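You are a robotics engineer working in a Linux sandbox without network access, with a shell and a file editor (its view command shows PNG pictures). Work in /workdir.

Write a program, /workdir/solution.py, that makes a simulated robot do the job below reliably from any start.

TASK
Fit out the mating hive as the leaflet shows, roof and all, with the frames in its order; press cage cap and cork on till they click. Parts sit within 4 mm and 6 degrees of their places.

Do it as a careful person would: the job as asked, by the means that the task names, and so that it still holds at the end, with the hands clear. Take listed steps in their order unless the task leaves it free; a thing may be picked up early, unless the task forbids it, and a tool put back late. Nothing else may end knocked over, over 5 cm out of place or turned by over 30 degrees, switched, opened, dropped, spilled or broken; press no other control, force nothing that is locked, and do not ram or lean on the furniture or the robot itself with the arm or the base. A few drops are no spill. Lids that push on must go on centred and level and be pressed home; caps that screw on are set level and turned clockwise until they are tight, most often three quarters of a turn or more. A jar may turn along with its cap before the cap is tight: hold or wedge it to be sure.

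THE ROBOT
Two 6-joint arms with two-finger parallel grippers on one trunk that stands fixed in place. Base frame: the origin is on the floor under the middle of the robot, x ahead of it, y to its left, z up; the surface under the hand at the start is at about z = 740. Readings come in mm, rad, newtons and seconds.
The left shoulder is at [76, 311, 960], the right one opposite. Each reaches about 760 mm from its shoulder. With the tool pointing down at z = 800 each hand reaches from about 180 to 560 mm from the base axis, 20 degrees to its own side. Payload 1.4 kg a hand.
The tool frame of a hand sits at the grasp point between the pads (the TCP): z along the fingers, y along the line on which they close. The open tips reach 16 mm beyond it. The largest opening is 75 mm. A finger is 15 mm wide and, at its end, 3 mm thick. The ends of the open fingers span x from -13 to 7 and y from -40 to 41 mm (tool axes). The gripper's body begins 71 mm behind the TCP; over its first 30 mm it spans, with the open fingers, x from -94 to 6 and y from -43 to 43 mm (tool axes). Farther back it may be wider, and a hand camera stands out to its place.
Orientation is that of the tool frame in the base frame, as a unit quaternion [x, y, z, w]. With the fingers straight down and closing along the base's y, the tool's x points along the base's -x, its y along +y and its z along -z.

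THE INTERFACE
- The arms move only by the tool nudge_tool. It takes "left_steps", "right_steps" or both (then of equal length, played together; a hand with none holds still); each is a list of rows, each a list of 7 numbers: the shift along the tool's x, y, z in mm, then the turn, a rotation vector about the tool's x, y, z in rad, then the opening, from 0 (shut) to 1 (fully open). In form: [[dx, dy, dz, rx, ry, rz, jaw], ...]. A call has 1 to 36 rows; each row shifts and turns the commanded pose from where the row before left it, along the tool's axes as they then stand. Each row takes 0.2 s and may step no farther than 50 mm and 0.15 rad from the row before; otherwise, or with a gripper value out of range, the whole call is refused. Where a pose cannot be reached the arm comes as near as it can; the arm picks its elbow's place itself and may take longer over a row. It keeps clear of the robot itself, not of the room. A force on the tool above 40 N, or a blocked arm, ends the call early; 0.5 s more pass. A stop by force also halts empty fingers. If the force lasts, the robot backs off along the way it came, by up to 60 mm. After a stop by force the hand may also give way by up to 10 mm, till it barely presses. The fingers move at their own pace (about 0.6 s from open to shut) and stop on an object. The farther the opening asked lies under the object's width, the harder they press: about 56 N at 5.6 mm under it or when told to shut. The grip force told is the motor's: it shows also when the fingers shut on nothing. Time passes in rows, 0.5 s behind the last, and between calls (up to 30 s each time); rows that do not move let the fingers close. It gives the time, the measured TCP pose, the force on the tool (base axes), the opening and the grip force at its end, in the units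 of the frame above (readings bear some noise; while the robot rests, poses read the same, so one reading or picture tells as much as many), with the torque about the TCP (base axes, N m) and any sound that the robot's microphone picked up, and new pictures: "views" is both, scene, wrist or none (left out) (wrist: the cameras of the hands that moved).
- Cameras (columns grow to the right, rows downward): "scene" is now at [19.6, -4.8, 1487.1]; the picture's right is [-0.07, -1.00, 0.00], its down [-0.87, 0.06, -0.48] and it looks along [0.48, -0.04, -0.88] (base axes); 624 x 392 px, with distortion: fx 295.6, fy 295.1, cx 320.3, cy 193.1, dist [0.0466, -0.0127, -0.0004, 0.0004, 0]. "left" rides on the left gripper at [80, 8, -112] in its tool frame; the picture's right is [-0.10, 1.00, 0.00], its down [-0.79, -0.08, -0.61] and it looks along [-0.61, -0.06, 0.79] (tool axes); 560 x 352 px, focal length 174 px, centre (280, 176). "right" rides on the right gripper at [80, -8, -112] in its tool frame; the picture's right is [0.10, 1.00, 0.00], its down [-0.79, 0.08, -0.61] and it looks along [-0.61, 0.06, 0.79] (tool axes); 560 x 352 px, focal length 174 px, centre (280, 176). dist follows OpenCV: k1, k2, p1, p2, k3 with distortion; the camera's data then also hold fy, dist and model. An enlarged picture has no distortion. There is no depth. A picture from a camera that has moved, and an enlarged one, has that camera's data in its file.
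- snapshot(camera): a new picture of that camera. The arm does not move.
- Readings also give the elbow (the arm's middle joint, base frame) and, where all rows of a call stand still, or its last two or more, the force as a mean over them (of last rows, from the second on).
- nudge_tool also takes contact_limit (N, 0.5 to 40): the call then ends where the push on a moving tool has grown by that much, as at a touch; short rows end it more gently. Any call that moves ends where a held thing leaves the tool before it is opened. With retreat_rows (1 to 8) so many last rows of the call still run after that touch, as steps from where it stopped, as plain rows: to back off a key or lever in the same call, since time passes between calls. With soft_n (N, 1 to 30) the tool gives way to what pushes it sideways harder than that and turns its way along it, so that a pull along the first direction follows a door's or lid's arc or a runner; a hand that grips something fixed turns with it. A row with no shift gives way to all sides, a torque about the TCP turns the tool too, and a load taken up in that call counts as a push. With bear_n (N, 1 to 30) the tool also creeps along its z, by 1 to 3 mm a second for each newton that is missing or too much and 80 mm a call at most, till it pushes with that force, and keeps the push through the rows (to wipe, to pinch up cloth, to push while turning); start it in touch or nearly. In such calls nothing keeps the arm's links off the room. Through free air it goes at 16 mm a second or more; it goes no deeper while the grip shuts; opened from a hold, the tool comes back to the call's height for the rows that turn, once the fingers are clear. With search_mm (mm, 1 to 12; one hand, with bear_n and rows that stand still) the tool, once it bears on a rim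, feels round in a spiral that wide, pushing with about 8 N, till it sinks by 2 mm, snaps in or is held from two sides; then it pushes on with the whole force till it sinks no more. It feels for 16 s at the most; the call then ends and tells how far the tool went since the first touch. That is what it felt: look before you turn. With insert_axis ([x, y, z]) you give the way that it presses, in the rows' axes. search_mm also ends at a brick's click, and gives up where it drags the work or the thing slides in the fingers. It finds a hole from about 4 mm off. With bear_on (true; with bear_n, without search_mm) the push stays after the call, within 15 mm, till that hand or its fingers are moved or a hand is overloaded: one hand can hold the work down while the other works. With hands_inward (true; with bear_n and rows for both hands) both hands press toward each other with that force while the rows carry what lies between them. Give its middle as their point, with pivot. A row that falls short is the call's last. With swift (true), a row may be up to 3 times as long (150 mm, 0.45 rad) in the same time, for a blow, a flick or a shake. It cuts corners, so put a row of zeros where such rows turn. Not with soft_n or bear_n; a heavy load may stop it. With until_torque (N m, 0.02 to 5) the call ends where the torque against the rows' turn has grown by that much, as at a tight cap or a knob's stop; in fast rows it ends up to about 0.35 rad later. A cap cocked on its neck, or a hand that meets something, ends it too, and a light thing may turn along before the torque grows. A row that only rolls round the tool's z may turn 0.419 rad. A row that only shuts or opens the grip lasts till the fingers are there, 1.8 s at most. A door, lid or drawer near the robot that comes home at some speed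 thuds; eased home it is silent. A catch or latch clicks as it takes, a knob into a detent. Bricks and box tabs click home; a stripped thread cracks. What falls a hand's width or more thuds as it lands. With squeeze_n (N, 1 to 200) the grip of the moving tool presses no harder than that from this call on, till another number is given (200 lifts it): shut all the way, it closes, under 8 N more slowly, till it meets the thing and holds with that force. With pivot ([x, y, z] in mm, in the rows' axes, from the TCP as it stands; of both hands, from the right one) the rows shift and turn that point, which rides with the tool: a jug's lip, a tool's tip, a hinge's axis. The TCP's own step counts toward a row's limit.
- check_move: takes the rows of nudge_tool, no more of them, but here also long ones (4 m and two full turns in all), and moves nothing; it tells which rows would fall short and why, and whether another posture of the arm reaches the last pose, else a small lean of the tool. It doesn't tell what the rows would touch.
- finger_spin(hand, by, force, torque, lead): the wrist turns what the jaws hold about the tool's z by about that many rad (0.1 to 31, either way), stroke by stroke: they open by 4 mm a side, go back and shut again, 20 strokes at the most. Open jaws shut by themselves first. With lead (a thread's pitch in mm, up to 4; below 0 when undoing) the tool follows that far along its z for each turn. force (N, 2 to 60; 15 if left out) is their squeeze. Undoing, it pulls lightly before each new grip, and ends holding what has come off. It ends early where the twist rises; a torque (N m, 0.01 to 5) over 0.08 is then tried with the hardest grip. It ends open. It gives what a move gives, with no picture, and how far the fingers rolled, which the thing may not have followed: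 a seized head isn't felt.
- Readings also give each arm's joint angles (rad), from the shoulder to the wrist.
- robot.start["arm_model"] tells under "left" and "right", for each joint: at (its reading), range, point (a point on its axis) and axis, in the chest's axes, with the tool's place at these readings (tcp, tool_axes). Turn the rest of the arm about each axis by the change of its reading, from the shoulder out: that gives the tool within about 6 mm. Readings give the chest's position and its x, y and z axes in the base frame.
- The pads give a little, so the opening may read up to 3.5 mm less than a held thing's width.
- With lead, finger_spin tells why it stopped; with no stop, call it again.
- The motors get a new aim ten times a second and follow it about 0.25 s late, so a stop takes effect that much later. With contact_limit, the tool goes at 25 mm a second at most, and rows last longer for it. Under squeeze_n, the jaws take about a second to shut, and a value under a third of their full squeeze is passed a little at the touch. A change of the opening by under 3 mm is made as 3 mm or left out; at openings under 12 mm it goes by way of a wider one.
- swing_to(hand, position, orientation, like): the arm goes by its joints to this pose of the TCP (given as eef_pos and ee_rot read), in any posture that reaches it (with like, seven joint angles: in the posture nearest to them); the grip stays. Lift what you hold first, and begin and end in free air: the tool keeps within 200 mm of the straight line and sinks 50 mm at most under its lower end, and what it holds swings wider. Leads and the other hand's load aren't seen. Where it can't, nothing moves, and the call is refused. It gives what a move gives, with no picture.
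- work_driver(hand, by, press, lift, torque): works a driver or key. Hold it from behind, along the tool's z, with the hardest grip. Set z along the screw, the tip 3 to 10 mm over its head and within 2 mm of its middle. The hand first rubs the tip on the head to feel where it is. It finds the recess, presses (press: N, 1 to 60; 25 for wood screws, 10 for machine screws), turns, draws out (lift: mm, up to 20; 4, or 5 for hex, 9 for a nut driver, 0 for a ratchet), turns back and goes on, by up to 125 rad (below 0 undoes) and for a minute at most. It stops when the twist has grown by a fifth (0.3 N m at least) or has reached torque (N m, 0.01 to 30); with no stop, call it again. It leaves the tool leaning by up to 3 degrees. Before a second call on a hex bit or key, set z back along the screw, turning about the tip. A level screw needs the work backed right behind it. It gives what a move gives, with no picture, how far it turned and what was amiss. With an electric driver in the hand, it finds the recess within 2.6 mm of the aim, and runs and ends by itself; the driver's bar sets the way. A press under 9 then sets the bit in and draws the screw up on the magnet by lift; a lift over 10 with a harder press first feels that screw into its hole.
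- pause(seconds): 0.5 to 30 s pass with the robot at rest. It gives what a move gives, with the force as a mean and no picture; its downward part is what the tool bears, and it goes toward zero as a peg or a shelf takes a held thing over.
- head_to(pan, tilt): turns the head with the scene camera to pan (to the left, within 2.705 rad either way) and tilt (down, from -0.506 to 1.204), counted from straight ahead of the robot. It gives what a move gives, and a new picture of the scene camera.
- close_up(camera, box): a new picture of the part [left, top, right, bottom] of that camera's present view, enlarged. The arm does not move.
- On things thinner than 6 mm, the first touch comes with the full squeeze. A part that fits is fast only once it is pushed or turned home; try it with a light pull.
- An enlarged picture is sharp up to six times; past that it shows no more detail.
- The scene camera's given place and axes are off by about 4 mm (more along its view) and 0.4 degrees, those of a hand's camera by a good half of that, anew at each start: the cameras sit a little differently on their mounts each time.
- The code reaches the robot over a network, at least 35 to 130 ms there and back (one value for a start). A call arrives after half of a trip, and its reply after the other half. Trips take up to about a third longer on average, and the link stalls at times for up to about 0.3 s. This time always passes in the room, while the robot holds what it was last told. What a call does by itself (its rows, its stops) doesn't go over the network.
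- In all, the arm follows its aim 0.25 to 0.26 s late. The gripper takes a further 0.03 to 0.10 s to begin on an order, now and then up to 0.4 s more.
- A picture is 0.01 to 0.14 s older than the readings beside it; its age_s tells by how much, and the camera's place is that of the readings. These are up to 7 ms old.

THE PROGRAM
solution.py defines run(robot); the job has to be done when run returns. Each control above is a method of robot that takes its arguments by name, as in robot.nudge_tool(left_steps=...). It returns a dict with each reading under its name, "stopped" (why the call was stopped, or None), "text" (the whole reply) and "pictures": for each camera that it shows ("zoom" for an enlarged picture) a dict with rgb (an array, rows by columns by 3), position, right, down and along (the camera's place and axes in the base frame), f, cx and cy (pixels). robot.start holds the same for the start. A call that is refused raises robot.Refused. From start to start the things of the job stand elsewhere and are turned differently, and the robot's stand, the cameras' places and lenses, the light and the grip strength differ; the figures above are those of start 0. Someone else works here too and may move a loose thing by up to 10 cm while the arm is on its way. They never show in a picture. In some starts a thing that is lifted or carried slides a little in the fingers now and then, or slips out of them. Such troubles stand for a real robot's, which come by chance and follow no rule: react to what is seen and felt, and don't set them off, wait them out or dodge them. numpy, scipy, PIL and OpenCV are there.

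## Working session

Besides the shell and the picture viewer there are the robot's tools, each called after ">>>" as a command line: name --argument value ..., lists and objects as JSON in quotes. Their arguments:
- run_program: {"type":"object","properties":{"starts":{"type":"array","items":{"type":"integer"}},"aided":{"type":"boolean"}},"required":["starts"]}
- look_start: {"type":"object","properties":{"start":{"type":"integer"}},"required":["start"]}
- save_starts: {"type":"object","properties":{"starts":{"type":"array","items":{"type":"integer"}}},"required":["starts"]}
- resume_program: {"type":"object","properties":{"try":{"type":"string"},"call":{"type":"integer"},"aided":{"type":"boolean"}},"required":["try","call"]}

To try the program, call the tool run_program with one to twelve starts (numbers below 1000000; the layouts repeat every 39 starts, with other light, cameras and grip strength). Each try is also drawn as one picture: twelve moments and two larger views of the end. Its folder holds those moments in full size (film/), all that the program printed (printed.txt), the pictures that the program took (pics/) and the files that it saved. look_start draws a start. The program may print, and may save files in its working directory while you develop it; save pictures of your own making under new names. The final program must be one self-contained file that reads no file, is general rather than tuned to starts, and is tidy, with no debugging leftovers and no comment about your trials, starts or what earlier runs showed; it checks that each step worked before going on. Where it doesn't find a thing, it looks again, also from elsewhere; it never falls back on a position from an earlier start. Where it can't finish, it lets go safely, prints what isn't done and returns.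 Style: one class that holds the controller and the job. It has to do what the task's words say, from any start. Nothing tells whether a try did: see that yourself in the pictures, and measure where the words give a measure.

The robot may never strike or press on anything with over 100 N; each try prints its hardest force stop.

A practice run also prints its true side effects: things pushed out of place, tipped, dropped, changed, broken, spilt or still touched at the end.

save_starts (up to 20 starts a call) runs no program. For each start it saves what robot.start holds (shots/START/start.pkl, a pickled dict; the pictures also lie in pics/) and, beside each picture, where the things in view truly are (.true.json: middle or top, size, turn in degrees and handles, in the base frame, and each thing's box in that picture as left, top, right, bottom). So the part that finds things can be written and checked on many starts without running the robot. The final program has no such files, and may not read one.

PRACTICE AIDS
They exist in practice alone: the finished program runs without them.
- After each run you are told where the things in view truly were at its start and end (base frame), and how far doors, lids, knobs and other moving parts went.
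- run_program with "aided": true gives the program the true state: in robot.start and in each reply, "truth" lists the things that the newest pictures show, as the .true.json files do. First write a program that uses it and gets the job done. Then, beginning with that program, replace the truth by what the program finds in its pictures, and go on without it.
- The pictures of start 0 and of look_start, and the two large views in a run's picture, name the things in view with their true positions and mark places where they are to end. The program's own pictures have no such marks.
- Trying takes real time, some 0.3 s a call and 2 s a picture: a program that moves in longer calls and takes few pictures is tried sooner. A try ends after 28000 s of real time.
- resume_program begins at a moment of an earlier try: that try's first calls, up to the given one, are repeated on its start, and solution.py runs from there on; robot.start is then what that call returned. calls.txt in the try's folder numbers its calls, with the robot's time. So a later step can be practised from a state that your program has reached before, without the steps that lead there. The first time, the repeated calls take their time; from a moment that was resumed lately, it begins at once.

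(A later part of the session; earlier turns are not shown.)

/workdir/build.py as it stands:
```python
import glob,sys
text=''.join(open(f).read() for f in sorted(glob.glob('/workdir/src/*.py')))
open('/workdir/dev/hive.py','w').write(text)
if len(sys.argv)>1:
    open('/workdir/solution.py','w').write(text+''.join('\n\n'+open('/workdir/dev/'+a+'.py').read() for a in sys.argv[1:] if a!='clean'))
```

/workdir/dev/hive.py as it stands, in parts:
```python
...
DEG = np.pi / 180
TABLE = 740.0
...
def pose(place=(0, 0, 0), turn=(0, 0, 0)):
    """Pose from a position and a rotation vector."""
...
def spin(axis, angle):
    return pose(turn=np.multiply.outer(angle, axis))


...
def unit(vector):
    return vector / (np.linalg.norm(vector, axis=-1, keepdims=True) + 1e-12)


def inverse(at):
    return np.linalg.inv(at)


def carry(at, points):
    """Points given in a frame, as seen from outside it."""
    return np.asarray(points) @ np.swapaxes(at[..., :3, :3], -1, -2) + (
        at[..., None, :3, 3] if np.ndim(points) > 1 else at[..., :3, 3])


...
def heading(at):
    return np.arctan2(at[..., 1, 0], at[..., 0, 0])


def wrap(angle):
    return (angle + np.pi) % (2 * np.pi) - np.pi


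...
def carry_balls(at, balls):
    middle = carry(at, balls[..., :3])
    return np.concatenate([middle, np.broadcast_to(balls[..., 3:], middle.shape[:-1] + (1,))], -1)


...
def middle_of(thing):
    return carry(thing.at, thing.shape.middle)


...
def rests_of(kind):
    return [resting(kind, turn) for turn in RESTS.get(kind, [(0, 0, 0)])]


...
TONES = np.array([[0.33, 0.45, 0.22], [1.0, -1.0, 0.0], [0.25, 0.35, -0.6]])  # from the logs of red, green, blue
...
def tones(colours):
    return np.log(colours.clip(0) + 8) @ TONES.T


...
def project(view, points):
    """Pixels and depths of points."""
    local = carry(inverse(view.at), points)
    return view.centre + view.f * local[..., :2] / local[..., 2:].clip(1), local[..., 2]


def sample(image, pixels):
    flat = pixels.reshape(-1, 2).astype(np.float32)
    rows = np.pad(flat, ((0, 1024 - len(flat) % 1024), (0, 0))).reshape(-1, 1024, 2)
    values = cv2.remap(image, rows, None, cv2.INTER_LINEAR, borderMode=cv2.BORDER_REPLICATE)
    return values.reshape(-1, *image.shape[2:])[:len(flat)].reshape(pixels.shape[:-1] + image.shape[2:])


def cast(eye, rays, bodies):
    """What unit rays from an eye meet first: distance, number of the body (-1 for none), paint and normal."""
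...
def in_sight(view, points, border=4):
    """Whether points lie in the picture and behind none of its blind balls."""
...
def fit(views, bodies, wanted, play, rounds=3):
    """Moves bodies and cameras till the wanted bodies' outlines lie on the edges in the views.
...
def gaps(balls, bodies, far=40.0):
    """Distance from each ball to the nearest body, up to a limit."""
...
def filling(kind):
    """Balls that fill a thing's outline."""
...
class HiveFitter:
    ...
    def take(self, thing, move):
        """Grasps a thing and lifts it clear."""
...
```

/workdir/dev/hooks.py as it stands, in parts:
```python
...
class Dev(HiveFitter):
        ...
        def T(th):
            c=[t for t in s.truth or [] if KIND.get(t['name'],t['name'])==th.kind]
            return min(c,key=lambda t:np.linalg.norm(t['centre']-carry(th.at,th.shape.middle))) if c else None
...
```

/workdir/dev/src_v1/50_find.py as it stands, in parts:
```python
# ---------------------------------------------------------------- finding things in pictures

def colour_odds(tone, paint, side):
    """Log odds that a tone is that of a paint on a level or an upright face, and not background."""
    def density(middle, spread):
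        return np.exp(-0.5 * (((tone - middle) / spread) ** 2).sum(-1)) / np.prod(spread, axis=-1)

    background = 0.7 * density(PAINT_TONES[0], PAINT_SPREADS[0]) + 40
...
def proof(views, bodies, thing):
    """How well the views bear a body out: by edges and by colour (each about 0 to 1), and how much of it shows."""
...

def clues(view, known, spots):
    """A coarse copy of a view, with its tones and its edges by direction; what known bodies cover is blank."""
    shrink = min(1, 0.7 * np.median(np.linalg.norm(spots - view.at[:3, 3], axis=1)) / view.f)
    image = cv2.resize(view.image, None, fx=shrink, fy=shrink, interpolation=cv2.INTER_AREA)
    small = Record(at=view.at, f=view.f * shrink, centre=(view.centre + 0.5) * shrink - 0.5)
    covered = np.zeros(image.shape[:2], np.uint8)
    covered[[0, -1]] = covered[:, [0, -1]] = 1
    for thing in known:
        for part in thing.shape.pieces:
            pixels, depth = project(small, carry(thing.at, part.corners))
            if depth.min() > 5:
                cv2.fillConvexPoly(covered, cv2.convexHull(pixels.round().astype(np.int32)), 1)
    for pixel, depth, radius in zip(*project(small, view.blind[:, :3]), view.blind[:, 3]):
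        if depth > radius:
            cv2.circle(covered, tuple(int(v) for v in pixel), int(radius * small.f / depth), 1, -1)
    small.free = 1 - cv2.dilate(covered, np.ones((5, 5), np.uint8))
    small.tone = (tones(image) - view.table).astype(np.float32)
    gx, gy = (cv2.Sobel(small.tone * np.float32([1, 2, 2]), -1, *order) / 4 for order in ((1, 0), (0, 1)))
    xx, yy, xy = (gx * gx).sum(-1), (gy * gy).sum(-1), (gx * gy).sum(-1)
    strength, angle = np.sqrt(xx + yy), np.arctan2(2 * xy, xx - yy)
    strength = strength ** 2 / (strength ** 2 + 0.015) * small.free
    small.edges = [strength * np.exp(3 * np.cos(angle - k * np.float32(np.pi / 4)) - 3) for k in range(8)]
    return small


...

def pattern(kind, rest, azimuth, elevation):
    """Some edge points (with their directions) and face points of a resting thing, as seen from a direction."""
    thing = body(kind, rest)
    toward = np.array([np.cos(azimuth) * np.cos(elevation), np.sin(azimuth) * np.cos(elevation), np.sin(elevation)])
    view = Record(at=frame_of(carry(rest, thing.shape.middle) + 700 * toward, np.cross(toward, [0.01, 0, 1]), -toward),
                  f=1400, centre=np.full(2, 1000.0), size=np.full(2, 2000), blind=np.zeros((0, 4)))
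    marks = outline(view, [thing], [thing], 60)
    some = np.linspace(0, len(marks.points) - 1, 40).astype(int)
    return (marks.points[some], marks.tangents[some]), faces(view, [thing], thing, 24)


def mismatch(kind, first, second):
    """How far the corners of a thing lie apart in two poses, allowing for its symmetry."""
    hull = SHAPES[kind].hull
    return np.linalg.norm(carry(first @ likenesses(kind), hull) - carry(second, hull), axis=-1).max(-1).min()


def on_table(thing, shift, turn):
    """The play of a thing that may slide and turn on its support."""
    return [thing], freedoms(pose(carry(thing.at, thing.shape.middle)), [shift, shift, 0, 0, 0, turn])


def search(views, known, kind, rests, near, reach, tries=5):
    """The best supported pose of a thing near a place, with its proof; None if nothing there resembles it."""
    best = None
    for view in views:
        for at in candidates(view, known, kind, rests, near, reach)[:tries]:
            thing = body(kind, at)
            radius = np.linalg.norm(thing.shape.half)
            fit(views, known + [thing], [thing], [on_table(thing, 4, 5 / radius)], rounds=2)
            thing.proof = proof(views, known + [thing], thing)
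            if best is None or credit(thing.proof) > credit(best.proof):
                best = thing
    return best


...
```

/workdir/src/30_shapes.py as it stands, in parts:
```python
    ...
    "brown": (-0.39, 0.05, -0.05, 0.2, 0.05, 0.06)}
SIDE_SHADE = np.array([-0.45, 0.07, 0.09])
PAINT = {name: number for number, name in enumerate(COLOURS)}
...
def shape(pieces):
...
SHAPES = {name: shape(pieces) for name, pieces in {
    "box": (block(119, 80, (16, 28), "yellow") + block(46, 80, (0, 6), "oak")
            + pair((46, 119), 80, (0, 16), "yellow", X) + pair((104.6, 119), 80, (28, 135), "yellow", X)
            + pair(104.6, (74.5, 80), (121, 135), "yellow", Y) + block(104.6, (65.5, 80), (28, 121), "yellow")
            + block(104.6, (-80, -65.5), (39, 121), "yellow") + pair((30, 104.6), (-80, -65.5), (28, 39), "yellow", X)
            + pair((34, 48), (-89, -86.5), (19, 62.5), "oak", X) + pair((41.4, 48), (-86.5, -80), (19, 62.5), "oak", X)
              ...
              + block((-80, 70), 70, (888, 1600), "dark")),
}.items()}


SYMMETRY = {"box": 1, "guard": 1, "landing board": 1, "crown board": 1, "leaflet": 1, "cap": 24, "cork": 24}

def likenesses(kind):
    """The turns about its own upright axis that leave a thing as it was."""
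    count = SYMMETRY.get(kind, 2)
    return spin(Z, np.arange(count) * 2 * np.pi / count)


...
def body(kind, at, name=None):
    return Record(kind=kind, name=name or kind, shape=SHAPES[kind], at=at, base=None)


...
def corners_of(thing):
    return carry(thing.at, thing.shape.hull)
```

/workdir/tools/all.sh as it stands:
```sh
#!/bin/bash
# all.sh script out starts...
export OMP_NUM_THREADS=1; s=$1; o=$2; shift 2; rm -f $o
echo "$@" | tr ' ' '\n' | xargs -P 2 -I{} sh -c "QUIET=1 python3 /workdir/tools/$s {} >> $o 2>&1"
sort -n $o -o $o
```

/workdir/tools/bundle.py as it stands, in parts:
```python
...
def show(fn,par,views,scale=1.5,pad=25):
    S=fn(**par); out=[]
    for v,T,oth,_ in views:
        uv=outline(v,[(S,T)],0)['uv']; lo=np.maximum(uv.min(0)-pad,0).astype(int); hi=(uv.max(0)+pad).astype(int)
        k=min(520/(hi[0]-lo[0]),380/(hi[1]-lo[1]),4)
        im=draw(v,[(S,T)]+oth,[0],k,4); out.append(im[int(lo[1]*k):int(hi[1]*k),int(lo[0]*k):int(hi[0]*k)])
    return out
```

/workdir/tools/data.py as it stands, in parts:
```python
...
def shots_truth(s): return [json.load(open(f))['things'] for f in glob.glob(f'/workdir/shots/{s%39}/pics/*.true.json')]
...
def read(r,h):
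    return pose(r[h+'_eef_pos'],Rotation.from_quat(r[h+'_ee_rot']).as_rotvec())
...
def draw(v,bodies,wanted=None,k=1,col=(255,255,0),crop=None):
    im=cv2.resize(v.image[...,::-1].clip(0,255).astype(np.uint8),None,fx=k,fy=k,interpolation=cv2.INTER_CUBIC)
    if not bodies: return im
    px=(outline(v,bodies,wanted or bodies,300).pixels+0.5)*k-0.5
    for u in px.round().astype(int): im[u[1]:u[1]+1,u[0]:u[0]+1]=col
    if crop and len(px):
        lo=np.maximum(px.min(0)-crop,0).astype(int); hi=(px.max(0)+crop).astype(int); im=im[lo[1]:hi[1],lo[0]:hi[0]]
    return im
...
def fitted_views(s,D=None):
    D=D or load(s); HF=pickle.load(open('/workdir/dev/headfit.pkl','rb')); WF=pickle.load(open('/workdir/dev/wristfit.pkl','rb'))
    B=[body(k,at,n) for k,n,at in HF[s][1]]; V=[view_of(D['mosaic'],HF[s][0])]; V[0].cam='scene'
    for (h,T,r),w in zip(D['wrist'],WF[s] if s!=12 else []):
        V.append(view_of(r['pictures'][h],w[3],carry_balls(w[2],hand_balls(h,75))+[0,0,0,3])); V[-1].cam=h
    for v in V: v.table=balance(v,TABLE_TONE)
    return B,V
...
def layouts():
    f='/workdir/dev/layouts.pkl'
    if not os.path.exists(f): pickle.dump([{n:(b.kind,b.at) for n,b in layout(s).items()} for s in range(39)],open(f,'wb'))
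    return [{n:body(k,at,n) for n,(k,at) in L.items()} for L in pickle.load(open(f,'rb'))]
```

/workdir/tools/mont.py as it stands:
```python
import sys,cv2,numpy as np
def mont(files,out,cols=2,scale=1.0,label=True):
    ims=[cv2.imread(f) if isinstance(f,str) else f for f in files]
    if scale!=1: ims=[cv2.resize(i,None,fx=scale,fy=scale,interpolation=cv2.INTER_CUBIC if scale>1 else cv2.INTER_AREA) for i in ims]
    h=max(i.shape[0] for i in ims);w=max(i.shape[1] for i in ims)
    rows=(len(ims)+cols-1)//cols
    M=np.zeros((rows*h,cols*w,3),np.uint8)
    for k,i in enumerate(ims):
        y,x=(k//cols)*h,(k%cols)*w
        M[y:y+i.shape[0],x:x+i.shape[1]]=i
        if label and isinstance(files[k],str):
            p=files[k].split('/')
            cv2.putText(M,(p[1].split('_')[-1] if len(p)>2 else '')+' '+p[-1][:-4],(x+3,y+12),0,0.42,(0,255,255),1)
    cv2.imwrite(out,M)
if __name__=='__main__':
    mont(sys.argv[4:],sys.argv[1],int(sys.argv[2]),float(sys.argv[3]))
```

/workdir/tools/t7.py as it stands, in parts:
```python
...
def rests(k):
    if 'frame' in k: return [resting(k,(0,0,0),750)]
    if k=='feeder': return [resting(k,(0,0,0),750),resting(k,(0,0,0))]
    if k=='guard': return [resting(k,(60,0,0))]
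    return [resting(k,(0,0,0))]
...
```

View /workdir/view/a.png

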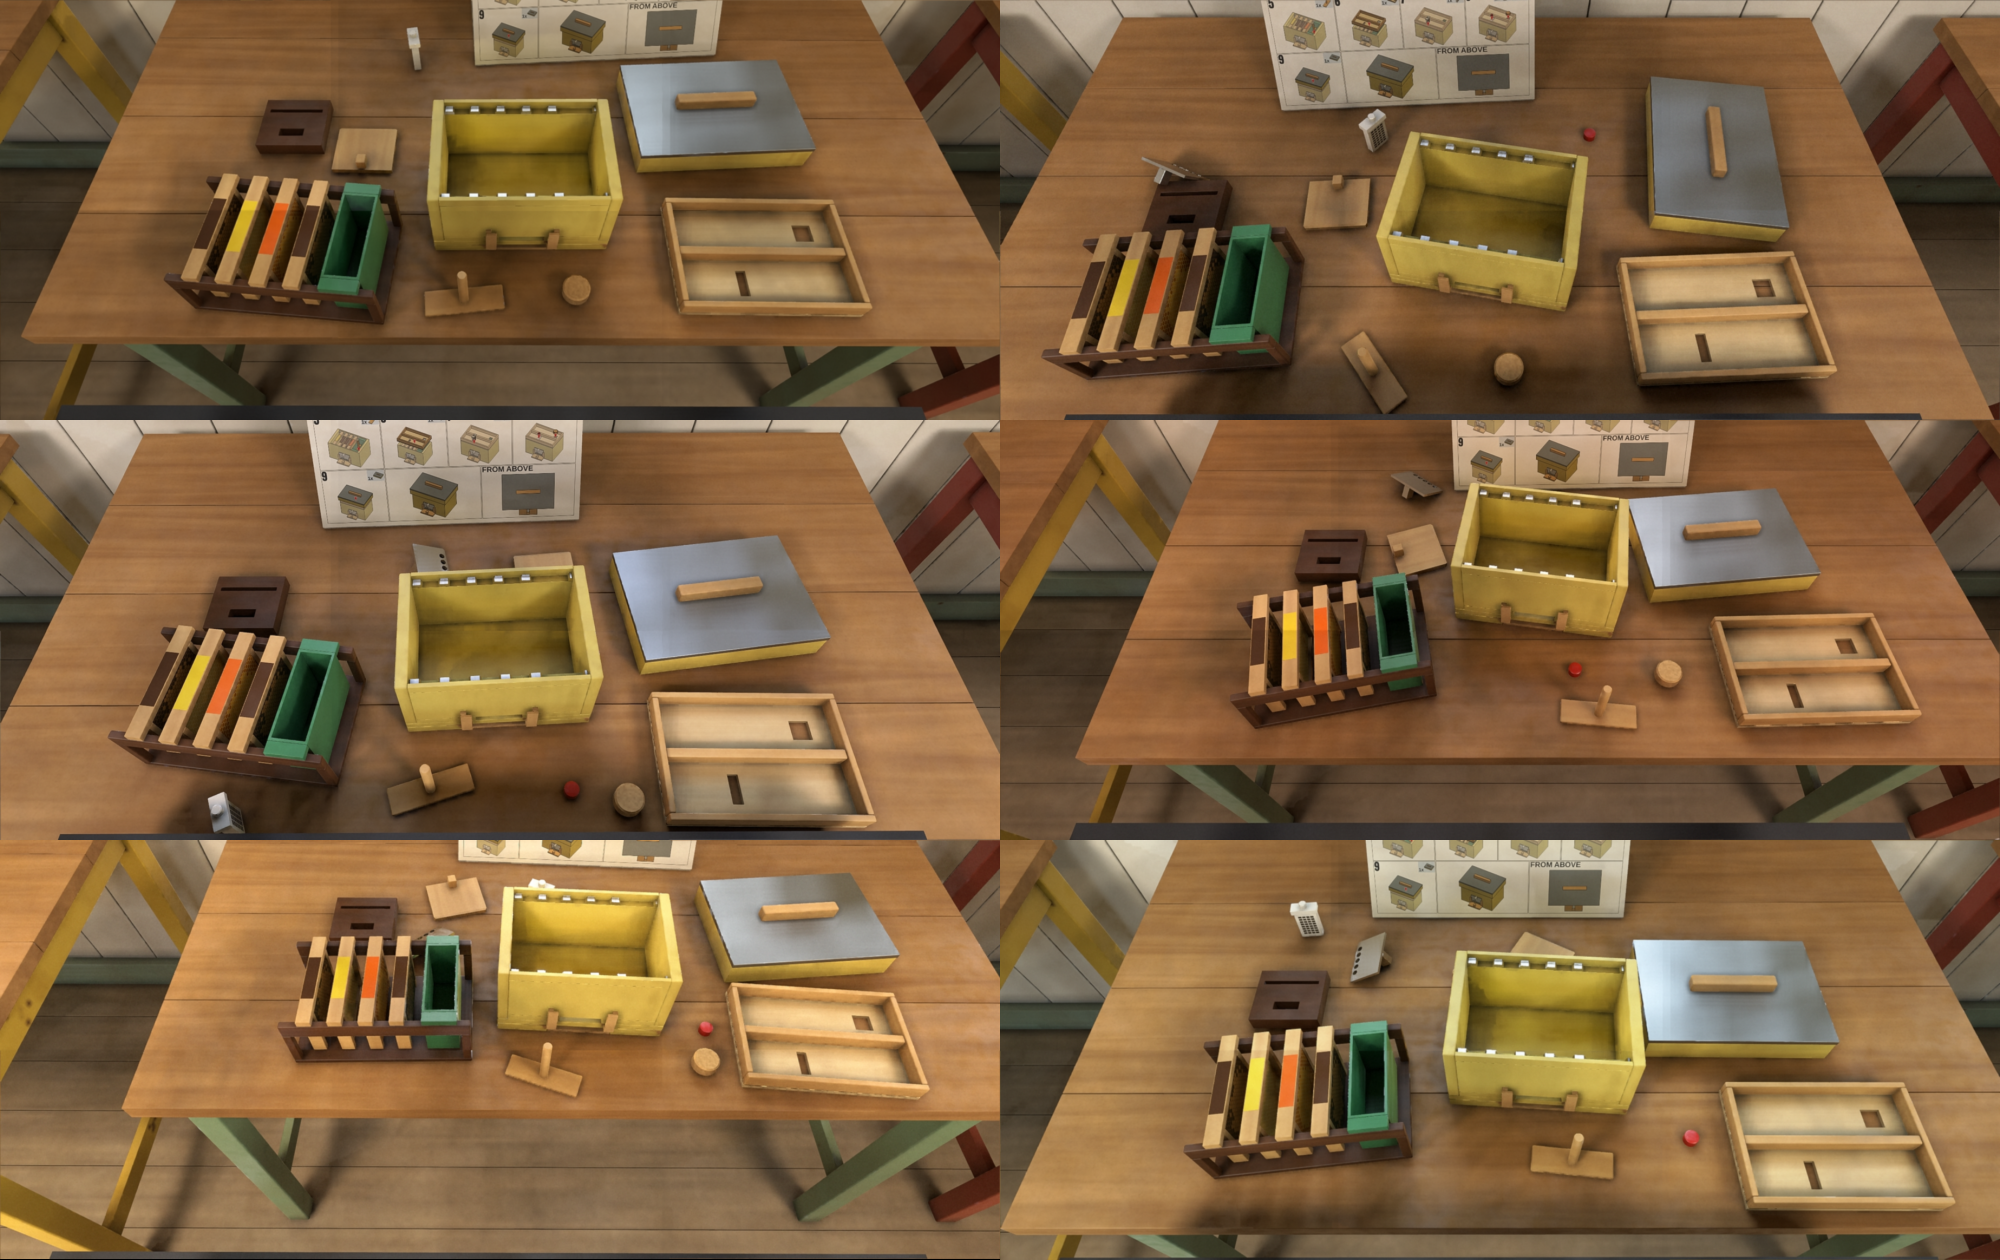

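```bash
cd /workdir/tools && python3 - <<'EOF'
from data import *
for k,W in enumerate(layouts()):
    if 'leaflet' in W:
        t=[t for L in shots_truth(k) for t in L if t['name']=='leaflet']
        print(k,W['leaflet'].at[:3,3],round(heading(W['leaflet'].at)/DEG),t[:1] and {a:t[0][a] for a in t[0] if a not in('box','name')})
P={}
for W in layouts():
    for n,t in W.items(): P.setdefault(n,[]).append(middle_of(t))
for n,p in P.items(): print(n,np.min(p,0).round(),np.max(p,0).round())
EOF
grep -n "def press_drag\|def drag" -A32 ../dev/src_v1/*.py | cut -d- -f3- | head -60; grep -n "DRAG\|RUBS" ../dev/src_v1/*.py | head
```

```text
1 [838.56  29.37 740.  ] -92 []
2 [ 754.74 -179.73  740.  ] -86 []
3 [648.56  72.63 740.  ] -88 []
9 [668.63 140.95 740.  ] -87 []
10 [658.56 -95.63 740.  ] -92 []
11 [663.56  67.63 740.  ] -88 []
12 [ 758.51 -143.68  740.  ] -89 []
14 [712.74 -70.27 740.  ] -94 []
15 [696.51  50.68 740.  ] -91 []
16 [ 847.63 -147.95  740.  ] -93 []
20 [707.51 133.32 740.  ] -89 []
26 [721.5  -2.  740. ] -90 []
29 [ 687.22 -117.24  740.  ] -97 []
box [ 342. -210.  808.] [627.  60. 808.]
landing board [472. -82. 753.] [761. 288. 753.]
guard [378.   1. 746.] [798. 572. 760.]
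foundation frame [272. 201. 797.] [537. 433. 797.]
brood frame [273. 121. 797.] [538. 353. 797.]
second brood frame [272. 241. 797.] [536. 473. 797.]
honey frame [273. 161. 797.] [537. 393. 797.]
feeder [ 273. -109.  787.] [656. 514. 797.]
float [ 224. -281.  782.] [645. 154. 782.]
crown board [ 259. -499.  755.] [ 479. -292.  755.]
cage [197. -81. 776.] [796. 506. 776.]
roof [ 498. -552.  773.] [ 709. -228.  773.]
cap [ 235. -372.  746.] [627. 141. 746.]
cork [ 221. -300.  752.] [641. 177. 752.]
rack [273. 151. 787.] [538. 383. 787.]
parts block [461. 210. 752.] [700. 443. 752.]
leaflet [ 715. -175.  873.] [914. 144. 873.]
../dev/src_v1/62_slide.py:49:def drag_loads(kind, poses, points, press):
    """The wrench (base axes) that a hand must give at each of some points to slide a thing through poses."""
    hull = carry(poses, SHAPES[kind].hull)
    feet = hull[:, hull[0, :, 2] < hull[0, :, 2].min() + 4]
    ways = unit(np.gradient(feet, axis=0)) * [1, 1, 0]
    rubs = SLIDING_FRICTION * (WEIGHTS.get(kind, 0.5) + press) * ways
    forces = rubs.mean(1) - press * Z
    twisting = np.cross(feet - points[:, None], rubs).mean(1) * Z
    return np.c_[forces, np.cross(points, forces) + twisting]
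```

```bash
cd /workdir && python3 - <<'EOF'
def sub(f,a,b):
    s=open(f).read(); assert s.count(a)==1,(f,a,s.count(a)); open(f,'w').write(s.replace(a,b))
f='src/50_find.py'
s=open(f).read()
a=s.index('def clues('); b=s.index('def pattern(')
s=s[:a]+'''def uncovered(view, known, above):
    """A mask of the pixels that show neither the robot nor what known bodies have above a height."""
    covered = np.ones(view.size[::-1], np.uint8)
    covered[1:-1, 1:-1] = 0
    for corners in (carry(thing.at, part.corners) for thing in known for part in thing.shape.pieces):
        pixels, depth = project(view, corners.clip([-np.inf, -np.inf, above]))
        if depth.min() > 5 and corners[:, 2].max() > above:
            cv2.fillConvexPoly(covered, cv2.convexHull(pixels.round().astype(np.int32)), 1)
    for pixel, depth, radius in zip(*project(view, view.blind[:, :3]), view.blind[:, 3]):
        if depth > radius:
            cv2.circle(covered, tuple(int(v) for v in pixel), int(radius * view.f / depth), 1, -1)
    return 1 - cv2.dilate(covered, np.ones((5, 5), np.uint8))


def resized(view, factor):
    image = cv2.resize(view.image, None, fx=factor, fy=factor, interpolation=cv2.INTER_AREA)
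    return Record(**{**vars(view), "image": image, "f": view.f * factor, "centre": (view.centre + 0.5) * factor - 0.5,
                     "size": np.array(image.shape[1::-1])})


def evened(view, known):
    """A view with the shadows on the table evened out, and a map of how much of it looks like table."""
    small = resized(view, min(1, (view.at[2, 3] - TABLE) / view.f / 3))
    tone, free = tones(small.image) - view.table, uncovered(small, known, TABLE)
    off = (tone - tone[..., :1].clip(max=0) * SHADOW_TINT)[..., 1:] / 0.06
    weight = np.exp(-0.5 * (off ** 2).sum(-1)) * free * (np.abs(tone[..., 0] + 0.6) < 1)
    light, weight, free = (cv2.resize(cv2.GaussianBlur(np.float32(plane), (0, 0), 12), tuple(view.size))
                           for plane in (weight * tone[..., 0], weight, free))
    shade = (light / (weight + 0.02)).clip(max=0)[..., None] * (SHADOW_TINT @ inverse(TONES).T)
    return Record(**{**vars(view), "image": np.float32((view.image + 8) * np.exp(-shade) - 8),
                     "table_share": (weight + 0.02) / (free + 0.02)})


def clues(view, known, top, spots):
    """A coarse copy of a view, with its tones and its edges by direction; blank where a thing can't show."""
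    small = resized(view, min(1, 0.7 * np.median(np.linalg.norm(spots - view.at[:3, 3], axis=1)) / view.f))
    small.free = uncovered(small, known, top)
    small.tone = np.float32(tones(small.image) - view.table)
    gx, gy = (cv2.Sobel(small.tone * np.float32([1, 2, 2]), -1, *order) / 4 for order in ((1, 0), (0, 1)))
    xx, yy, xy = (gx * gx).sum(-1), (gy * gy).sum(-1), (gx * gy).sum(-1)
    strength, angle = np.sqrt(xx + yy), np.arctan2(2 * xy, xx - yy)
    strength = strength ** 2 / (strength ** 2 + 0.015) * small.free
    small.edges = [strength * np.exp(3 * np.cos(angle - k * np.float32(np.pi / 4)) - 3) for k in range(8)]
    return small


def candidates(view, known, kind, rests, near, reach):
    """The poses, resting in one of the given ways within reach of a place, that suit an evened view best."""
    form = SHAPES[kind]
    radius, middle = np.linalg.norm(form.half), carry(rests[0], form.middle)
    step = np.clip(radius / 11, 3, 9)
    spots = np.array(list(product(*[np.arange(c - r, c + r + 1, step) for c, r in zip(near, reach)], [0])))
    pixels, depth = project(view, spots + middle)
    border = radius * view.f / depth.clip(40)[:, None] / 2
    spots = spots[(depth > 40) & ((pixels > -border) & (pixels < view.size + border)).all(1)
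                  & ((sample(view.table_share, pixels) > 0.15) | (radius > 70))
                  & (gaps(np.c_[spots + middle, np.zeros(len(spots))], known, 1.0) > 0)]
    if not len(spots):
        return []
    small = clues(view, known, carry(rests[0], form.hull)[:, 2].max() - 2, spots + middle)
    disc = cv2.getStructuringElement(cv2.MORPH_ELLIPSE, (int(0.6 * step) * 2 + 1,) * 2)
    maps = [cv2.blur(cv2.dilate(edge, disc), (3, 3)) for edge in small.edges]
    clutter = 0.12 + 0.8 * np.mean(maps, axis=0)
    maps = [2 * (edge - clutter) * small.free for edge in maps]
    paints = sorted({part.paint for part in form.pieces})
    maps += [0.5 * colour_odds(small.tone, paint, side) * small.free for paint in paints for side in (0, 1)]
    maps, (height, width) = np.array(maps, np.float32).ravel(), small.free.shape
    lens = np.array([[small.f, 0, small.centre[0] + 0.5], [0, small.f, small.centre[1] + 0.5], [0, 0, 1]])
    lens, eye, found = lens @ view.at[:3, :3].T, view.at[:3, 3], []
    sight = eye - spots - middle
    cells = np.round(unit(sight)[:, :2] / 0.35) @ [1, 100]
    for rest in rests:
        sweep = 2 * np.pi / (len(likenesses(kind)) if rest[2, 2] > 0.99 else 1)
        yaws = np.linspace(0, sweep, int(np.ceil(sweep * radius / step / 1.5)), endpoint=False)
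        patterns = {}
        for cell in np.unique(cells):
            here = spots[cells == cell]
            base, toward = np.float32((here - eye) @ lens.T), unit(sight[cells == cell].mean(0))
            for yaw in yaws:
                key = round(wrap(np.arctan2(toward[1], toward[0]) - yaw) / 0.4), round(np.arcsin(toward[2]) / 0.25)
                if key not in patterns:
                    patterns[key] = pattern(kind, rest, key[0] * 0.4, key[1] * 0.25)
                marks, face = patterns[key]
                turned = spin(Z, yaw)
                ends = project(small, carry(turned, np.array([marks[0], marks[0] + marks[1]])) + here.mean(0))[0]
                layer = np.r_[np.round(np.arctan2(*(ends[1] - ends[0]).T[::-1]) * 8 / np.pi + 4) % 8,
                              8 + 2 * np.searchsorted(paints, face.paint) + face.side].astype(np.int32)
                own = np.float32(carry(turned, np.r_[marks[0], face.points]) @ lens.T)
                nearness = 1 / np.maximum(own[:, 2:] + base[:, 2], 1)
                column, row = (((own[:, k, None] + base[:, k]) * nearness).clip(0, size - 1).astype(np.int32)
                               for k, size in enumerate((width, height)))
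                score = maps.take(row * width + column + (layer * height * width)[:, None]).mean(0)
                found += [(score[i], pose(here[i]) @ turned @ rest) for i in np.argsort(-score)[:2] if score[i] > 0.02]
    best = []
    for _, at in sorted(found, key=lambda entry: -entry[0])[:300]:
        if len(best) < 6 and fits_in(kind, at, known, 2 * step) and all(mismatch(kind, at, other) > 3 * step for other in best):
            best.append(at)
    return best


def fits_in(kind, at, known, overlap):
    """Whether a thing in a pose reaches no farther than so much into the known things."""
    core = carry_balls(at, filling(kind) * [1, 1, 1, 0])
    return (gaps(core, known, 1.0) < 0).mean() < overlap / 60


'''+s[b:]
a=s.index('def search(')
s=s[:a]+'''def search(views, known, kind, rests, near, reach):
    """The best supported pose of a thing near a place, with its proof; None if nothing there resembles it."""
    views, found = [evened(view, known) for view in views], []
    for at in (at for view in views for at in candidates(view, known, kind, rests, near, reach)):
        thing = body(kind, at)
        fit(views, known + [thing], [thing], [on_table(thing, 4, 5 / np.linalg.norm(thing.shape.half))], rounds=2)
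        thing.proof = proof(views, known + [thing], thing)
        found += [thing] * bool(fits_in(kind, thing.at, known, 6))
    return max(found, key=lambda thing: credit(thing.proof), default=None)


def credit(shown):
    return shown.edges * shown.colour ** 0.5 * min(1, 0.5 + shown.share)


'''
open(f,'w').write(s)
sub('src/30_shapes.py','''SIDE_SHADE = np.array([-0.45, 0.07, 0.09])''','''SIDE_SHADE, SHADOW_TINT = np.array([-0.45, 0.07, 0.09]), np.array([1, 0.0, 0.0])''')
sub('src/30_shapes.py','''}.items()}

''','''}.items()}
FRAMES = ("foundation frame", "honey frame", "brood frame")
SHAPES |= {kind + " top": shape([part for part in SHAPES[kind].pieces if part.middle[2] > 84]) for kind in FRAMES}
''')
EOF
python3 build.py; cd tools; cat > t8.py <<'EOF'
from data import *
# how the table's hue changes with shadow
A=[]
for s in (9,11,2,12,26,16):
    B,V=fitted_views(s); v=V[0]; sp=np.array(list(product(np.arange(215,700,6),np.arange(-450,450,6),[740.])))
    if s not in(9,11): sp=sp[sp[:,0]>min(corners_of(b)[:,0].min() for b in B)]
    sp=sp[in_sight(v,sp)]; sp=sp[cast(v.at[:3,3],unit(sp-v.at[:3,3]),B)[1]<0]; t=tones(sample(v.image,project(v,sp)[0]))-v.table
    print(s,[(lo,np.median(t[(t[:,0]>lo)&(t[:,0]<lo+.25)],0)[1:],t[(t[:,0]>lo)&(t[:,0]<lo+.25)].std(0)[1:]) for lo in (-1.25,-1,-.75,-.5,-.25,0) if ((t[:,0]>lo)&(t[:,0]<lo+.25)).sum()>30])
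EOF
python3 t8.py | sed 's/array//g'
```

```text
9 [(-1.25, ([0.05, 0.11]), ([0.05, 0.08])), (-1, ([0.02, 0.06]), ([0.05, 0.1 ])), (-0.75, ([-0.  ,  0.01]), ([0.04, 0.07])), (-0.5, ([-0.02, -0.02]), ([0.04, 0.05])), (-0.25, ([-0.01, -0.02]), ([0.03, 0.04])), (0, ([-0.02, -0.03]), ([0.04, 0.04]))]
11 [(-1.25, ([-0.01, -0.  ]), ([0.03, 0.06])), (-1, ([-0.  ,  0.01]), ([0.04, 0.07])), (-0.75, ([0.01, 0.01]), ([0.04, 0.07])), (-0.5, ([-0.01, -0.02]), ([0.06, 0.08])), (-0.25, ([-0.02, -0.04]), ([0.04, 0.05])), (0, ([-0.01, -0.02]), ([0.06, 0.05]))]
2 [(-1, ([0.05, 0.12]), ([0.03, 0.08])), (-0.75, ([0.06, 0.12]), ([0.05, 0.07])), (-0.5, ([0.01, 0.02]), ([0.05, 0.08])), (-0.25, ([-0.03, -0.03]), ([0.04, 0.05])), (0, ([-0.01, -0.02]), ([0.03, 0.04]))]
12 [(-1, ([0.07, 0.14]), ([0.04, 0.08])), (-0.75, ([0.07, 0.12]), ([0.05, 0.08])), (-0.5, ([0.03, 0.03]), ([0.06, 0.08])), (-0.25, ([-0.01, -0.02]), ([0.05, 0.06])), (0, ([-0.01, -0.01]), ([0.02, 0.03]))]
26 [(-0.75, ([0.06, 0.11]), ([0.04, 0.06])), (-0.5, ([0.05, 0.06]), ([0.05, 0.07])), (-0.25, ([-0.02, -0.03]), ([0.04, 0.06])), (0, ([-0.02, -0.02]), ([0.03, 0.04]))]
16 [(-0.75, ([0.04, 0.03]), ([0.07, 0.11])), (-0.5, ([0.04, 0.03]), ([0.06, 0.1 ])), (-0.25, ([ 0.01, -0.  ]), ([0.04, 0.06])), (0, ([-0.,  0.]), ([0.02, 0.03]))]
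```

```bash
cd /workdir && python3 - <<'EOF'
def sub(f,a,b):
    s=open(f).read(); assert s.count(a)==1,(f,a,s.count(a)); open(f,'w').write(s.replace(a,b))
f='src/50_find.py'
sub('src/30_shapes.py','''SIDE_SHADE, SHADOW_TINT = np.array([-0.45, 0.07, 0.09]), np.array([1, 0.0, 0.0])''','''SIDE_SHADE = np.array([-0.45, 0.07, 0.09])''')
sub(f,'''    off = (tone - tone[..., :1].clip(max=0) * SHADOW_TINT)[..., 1:] / 0.06
    weight = np.exp(-0.5 * (off ** 2).sum(-1)) * free * (np.abs(tone[..., 0] + 0.6) < 1)
''','''    weight = np.exp(-0.5 * ((tone[..., 1:] / [0.05, 0.08]) ** 2).sum(-1)) * free * (np.abs(tone[..., 0] + 0.6) < 1)
''')
sub(f,'''[..., None] * (SHADOW_TINT @ inverse(TONES).T)''','''[..., None]''')
s=open(f).read()
s+='''def find(views, known, kind):
    """Looks all over the table for a thing as it usually stands; frames and feeder may hang in the rack."""
    if kind in FRAMES:
        top = search(views, known, kind + " top", [pose(HANGING * Z)], *TABLE_AREA)
        return top and Record(**vars(body(kind, top.at)), proof=top.proof)
    for rack in (thing for thing in known if thing.kind == "rack" and kind == "feeder"):
        found = search(views, known, kind, [pose(HANGING * Z)], rack.at[:2, 3], (130, 130))
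        if found and credit(found.proof) > FAIR and (np.abs(carry(inverse(rack.at), found.at[:3, 3])) < [115, 25, 99]).all():
            return found
    return search(views, known, kind, rests_of(kind)[:1], *TABLE_AREA)


def visible(view, bodies, points):
    offsets = points - view.at[:3, 3]
    return in_sight(view, points) & (cast(view.at[:3, 3], unit(offsets), bodies)[0] > np.linalg.norm(offsets, axis=1) - 1)


'''
s=s.replace('''# ---------------------------------------------------------------- finding things in pictures
''','''# ---------------------------------------------------------------- finding things in pictures

TABLE_AREA = (540, 0), (370, 620)  # the middle and half the size of where things may lie
HANGING = TABLE + 10  # the foot of what hangs in the rack
FAIR, SURE = 0.3, 0.45  # credits of a find

''')
open(f,'w').write(s)
EOF
python3 build.py; cd tools; cat > t7.py <<'EOF'
from data import *
BIG=['box','roof','crown board','leaflet','foundation frame','honey frame','brood frame','brood frame','rack','feeder','parts block']; SMALL=['cap','cage','guard','cork','landing board','float']
for s in map(int,sys.argv[1:]):
    B,V=fitted_views(s); v=V[0]; known=[]; line=''; T=[]
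    for k in BIG+SMALL:
        t=time.time(); b=find([v],known,k); T.append(time.time()-t)
        tr=[o for o in B if o.kind==k]; e=min([mismatch(k,b.at,o.at) for o in tr]+[999]) if b else 999
        line+=' %s%s'%(k[:4],'%.0f/%.0f/%.0f'%(100*b.proof.edges,100*b.proof.colour,10*b.proof.share) if b else '-')+('' if e<3.5 else '!%d'%e+('(%.1f)'%proof([v],B,tr[0]).share if tr else ''))
        if b and credit(b.proof)>.3: b.name+=str(len(known)); known.append(b)
    print(s,'%.0fs'%sum(T),line); cv2.imwrite('/tmp/d%d.png'%s,draw(v,known))
EOF
./all.sh t7.py /tmp/a.txt 0 1 2 3 9 10 11 12 14 15 16 20 26 29; cat /tmp/a.txt | cut -c1-400
```

```text
0 13s  box65/77/10 roof70/89/10 crow68/88/10 leaf20/84/10!999 foun63/89/10 hone63/85/10 broo61/81/10 broo66/72/10 rack-!999(0.5) feed75/84/10 part75/84/7 cap75/88/10 cage23/87/10!283(0.5) guar71/93/10 cork69/85/10 land41/80/10 floa26/86/9!510(0.0)
1 12s  box64/80/10 roof64/84/10 crow71/83/10 leaf31/83/7!836(0.0) foun63/82/10 hone62/76/10 broo64/81/10 broo27/47/10!210(0.8) rack12/57/10!371(0.4) feed65/72/10!12(0.9) part55/75/9 cap79/89/10 cage48/87/10 guar51/89/10!201(0.0) cork69/91/10 land19/59/8!279(0.0) floa58/88/10
2 13s  box66/75/10 roof66/82/10 crow72/85/10 leaf17/81/10!929(0.1) foun62/88/10 hone61/80/10 broo66/88/10 broo64/67/10 rack20/47/4!362(0.3) feed60/74/10!11(0.9) part79/86/10 cap18/2/0!206(0.0) cage70/92/10 guar54/83/10!242(0.0) cork66/54/10 land55/77/10 floa61/89/10
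3 13s  box63/78/10 roof71/84/10 crow69/84/10 leaf16/69/10!449(0.5) foun60/74/10 hone62/53/10!80(0.7) broo22/40/10!610(0.9) broo22/40/10!610(0.9) rack22/64/9!62(0.5) feed80/86/10 part76/85/10 cap82/90/10 cage66/90/10 guar47/95/10!387(0.9) cork68/80/10 land64/86/10 floa58/64/10
9 13s  box62/77/10 roof74/91/10 crow67/84/10 leaf14/50/9!999(0.4) foun61/86/10 hone62/84/10 broo63/85/10 broo64/58/10 rack28/68/4!146(0.3) feed59/78/10!11(0.9) part53/90/8!99(0.8) cap71/82/10 cage68/82/10 guar51/95/10!497(1.0) cork57/80/10 land59/88/10 floa66/76/10
10 13s  box64/76/10 roof65/84/10 crow66/86/10 leaf25/67/10!500(0.4) foun60/65/10 hone62/74/10 broo68/76/10 broo62/57/10 rack9/60/8!167(0.3) feed61/63/10!10(1.0) part81/86/10 cap43/54/7!465(0.0) cage67/75/10 guar87/90/10 cork75/87/10 land55/44/5 floa59/52/10
11 13s  box64/75/10 roof73/85/10 crow64/79/10 leaf22/52/10!531(0.4) foun63/82/10 hone63/68/10 broo64/80/10 broo67/58/10 rack-!999(0.3) feed60/77/10!11(1.0) part80/85/9 cap69/81/10 cage23/94/10!684(1.0) guar47/90/10!234(0.6) cork62/61/10 land10/81/8!579(0.3) floa59/70/10
12 13s  box63/79/10 roof68/83/10 crow71/84/10 leaf18/75/10!902(0.2) foun64/82/10 hone52/75/10 broo65/82/10 broo54/65/10 rack12/62/9!274(0.4) feed65/67/10!11(1.0) part77/85/10 cap69/63/10 cage23/79/10!202(0.0) guar60/82/10 cork70/86/10 land61/63/10 floa63/94/10
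14 13s  box59/79/10 roof66/90/10 crow67/87/10 leaf19/40/10!837(0.2) foun60/86/10 hone62/80/10 broo67/87/10 broo55/77/10 rack8/68/10!219(0.3) feed59/72/10!10(1.0) part56/84/9 cap70/77/10 cage62/90/10 guar46/95/10!301(1.0) cork66/89/10 land58/87/10 floa65/91/10
15 14s  box66/79/10 roof65/88/10 crow64/85/10 leaf21/35/10!893(0.4) foun60/89/10 hone60/87/10 broo59/84/10 broo55/75/10 rack14/82/8!105(0.5) feed75/70/10 part68/86/10 cap22/13/4!224(0.0) cage65/86/10 guar84/94/10 cork68/92/10 land55/66/10 floa65/95/10
16 13s  box60/77/10 roof64/87/10 crow69/87/10 leaf29/72/7!857(0.0) foun60/84/10 hone52/76/10 broo62/79/10 broo52/68/10 rack15/66/10!380(0.4) feed61/63/10!11(1.0) part60/83/9 cap74/77/10 cage54/90/5!191(0.2) guar52/92/8!493(0.3) cork69/94/10 land60/74/10 floa57/88/10
20 14s  box66/77/10 roof67/82/10 crow72/86/10 leaf19/37/10!798(0.3) foun62/81/10 hone63/76/10 broo64/81/10 broo33/41/10!183(0.7) rack27/50/7!56(0.3) feed61/77/10!11(0.9) part79/89/10 cap77/85/10 cage54/79/10 guar86/91/10 cork75/86/10 land52/77/10 floa65/89/10
26 14s  box61/75/10 roof66/85/10 crow70/84/10 leaf14/15/10!863(0.2) foun57/70/10 hone60/71/10 broo64/79/10 broo61/56/10 rack10/67/10!249(0.4) feed58/70/10!11(1.0) part71/82/10 cap77/82/10 cage53/87/10 guar73/88/10 cork16/41/9!120(0.0) land19/63/10!286(0.3) floa61/89/10
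29 14s  box65/77/10 roof70/85/10 crow70/84/10 leaf21/37/10!789(0.3) foun61/78/10 hone63/77/10 broo68/80/10 broo68/77/10 rack15/52/5!712(0.3) feed60/79/10!11(1.0) part74/85/8 cap15/9/2!160(0.0) cage67/89/10 guar65/77/10 cork74/85/10 land63/77/4 floa63/93/10
```

```bash
cd /workdir && python3 - <<'EOF'
def sub(f,a,b):
    s=open(f).read(); assert s.count(a)==1,(f,a,s.count(a)); open(f,'w').write(s.replace(a,b))
f='src/50_find.py'
sub(f,'''    spots = spots[(depth > 40) & ((pixels > -border) & (pixels < view.size + border)).all(1)
                  & ((sample(view.table_share, pixels) > 0.15) | (radius > 70))
                  & (gaps(np.c_[spots + middle, np.zeros(len(spots))], known, 1.0) > 0)]
''','''    open_table = (sample(view.table_share, pixels) > 0.15) & (gaps(np.c_[spots + middle, 0 * depth], known, 1.0) > 0)
    spots = spots[(depth > 40) & ((pixels > -border) & (pixels < view.size + border)).all(1) & (open_table | (radius > 70))]
''')
sub(f,'''    small = clues(view, known, carry(rests[0], form.hull)[:, 2].max() - 2, spots + middle)
''','''    small = clues(view, known, TABLE if radius > 100 else carry(rests[0], form.hull)[:, 2].max() - 8, spots + middle)
''')
EOF
python3 build.py; cd tools; ./all.sh t7.py /tmp/a.txt 0 1 2 3 9 10 11 12 14 15 16 20 26 29; cat /tmp/a.txt | sed -E 's/ [a-z]{3,4}[5-9][0-9]\/[0-9]+\/[0-9]+( |$)/ /g;s/ [a-z]{3,4}[5-9][0-9]\/[0-9]+\/[0-9]+( |$)/ /g' | cut -c1-400; python3 -c "
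import cv2
from mont import mont
mont([cv2.imread('/tmp/d%d.png'%s)[:600,150:1350] for s in (3,10,20,29)],'/workdir/view/a.png',2,0.8)"
```

```text
0 13s  leaf20/84/10!999 broo61/81/10 rack9/70/8!241(0.5) cage23/87/10!283(0.5) land41/80/10 floa26/86/9!510(0.0)
1 13s  leaf31/83/7!836(0.0) broo64/64/10 rack12/58/10!325(0.4) feed66/72/10!12(0.9) cage48/87/10 guar51/89/10!201(0.0) land11/59/10!302(0.0) 
2 13s  leaf17/81/10!929(0.1) broo64/67/10 rack20/47/4!362(0.3) feed60/74/10!11(0.9) cap18/2/0!206(0.0) guar54/83/10!242(0.0) 
3 14s  leaf16/69/10!462(0.5) hone63/53/10!80(0.7) broo22/40/10!610(0.9) broo22/40/10!610(0.9) rack22/64/9!62(0.5) cage66/90/10 floa58/64/10
9 14s  leaf20/50/10!508(0.4) broo64/58/10 rack-!999(0.3) feed59/78/10!11(0.9) part53/90/8!99(0.8) guar51/95/10!497(1.0) 
10 14s  leaf82/77/5!93(0.4) broo62/57/10 rack-!999(0.3) feed61/63/10!10(1.0) cap26/14/1!470(0.0) land40/18/2!291(0.5) 
11 14s  leaf82/63/5!94(0.4) broo67/58/10 rack8/57/5!150(0.3) feed60/77/10!11(1.0) guar49/94/5!544(0.6) land26/11/3!220(0.3) 
12 14s  leaf18/75/10!902(0.2) broo54/65/10 rack16/71/10!183(0.4) feed65/67/10!11(1.0) cage23/79/10!202(0.0) floa63/94/10
14 12s  leaf19/40/10!837(0.2) broo55/77/10 rack-!999(0.3) feed59/72/10!10(1.0) guar46/95/10!301(1.0) 
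15 14s  leaf79/67/5!93(0.4) broo55/75/10 rack-!999(0.5) cap18/16/3!568(0.0) land55/66/10 
16 12s  leaf29/72/7!857(0.0) broo52/68/10 rack15/66/10!273(0.4) feed61/63/10!11(1.0) cage54/90/5!191(0.2) guar52/92/8!493(0.3) 
20 13s  leaf22/36/10!955(0.3) broo32/41/10!184(0.7) rack27/50/7!56(0.3) feed61/77/10!11(0.9) guar86/91/10 
26 13s  leaf21/10/10!858(0.2) broo61/55/10 rack10/67/10!249(0.4) feed58/70/10!11(1.0) guar73/88/10 cork16/41/9!120(0.0) land19/63/10!286(0.3) 
29 14s  leaf21/37/10!789(0.3) broo68/77/10 rack-!999(0.3) feed60/79/10!11(1.0) cap15/9/2!160(0.0) land63/77/4 
```

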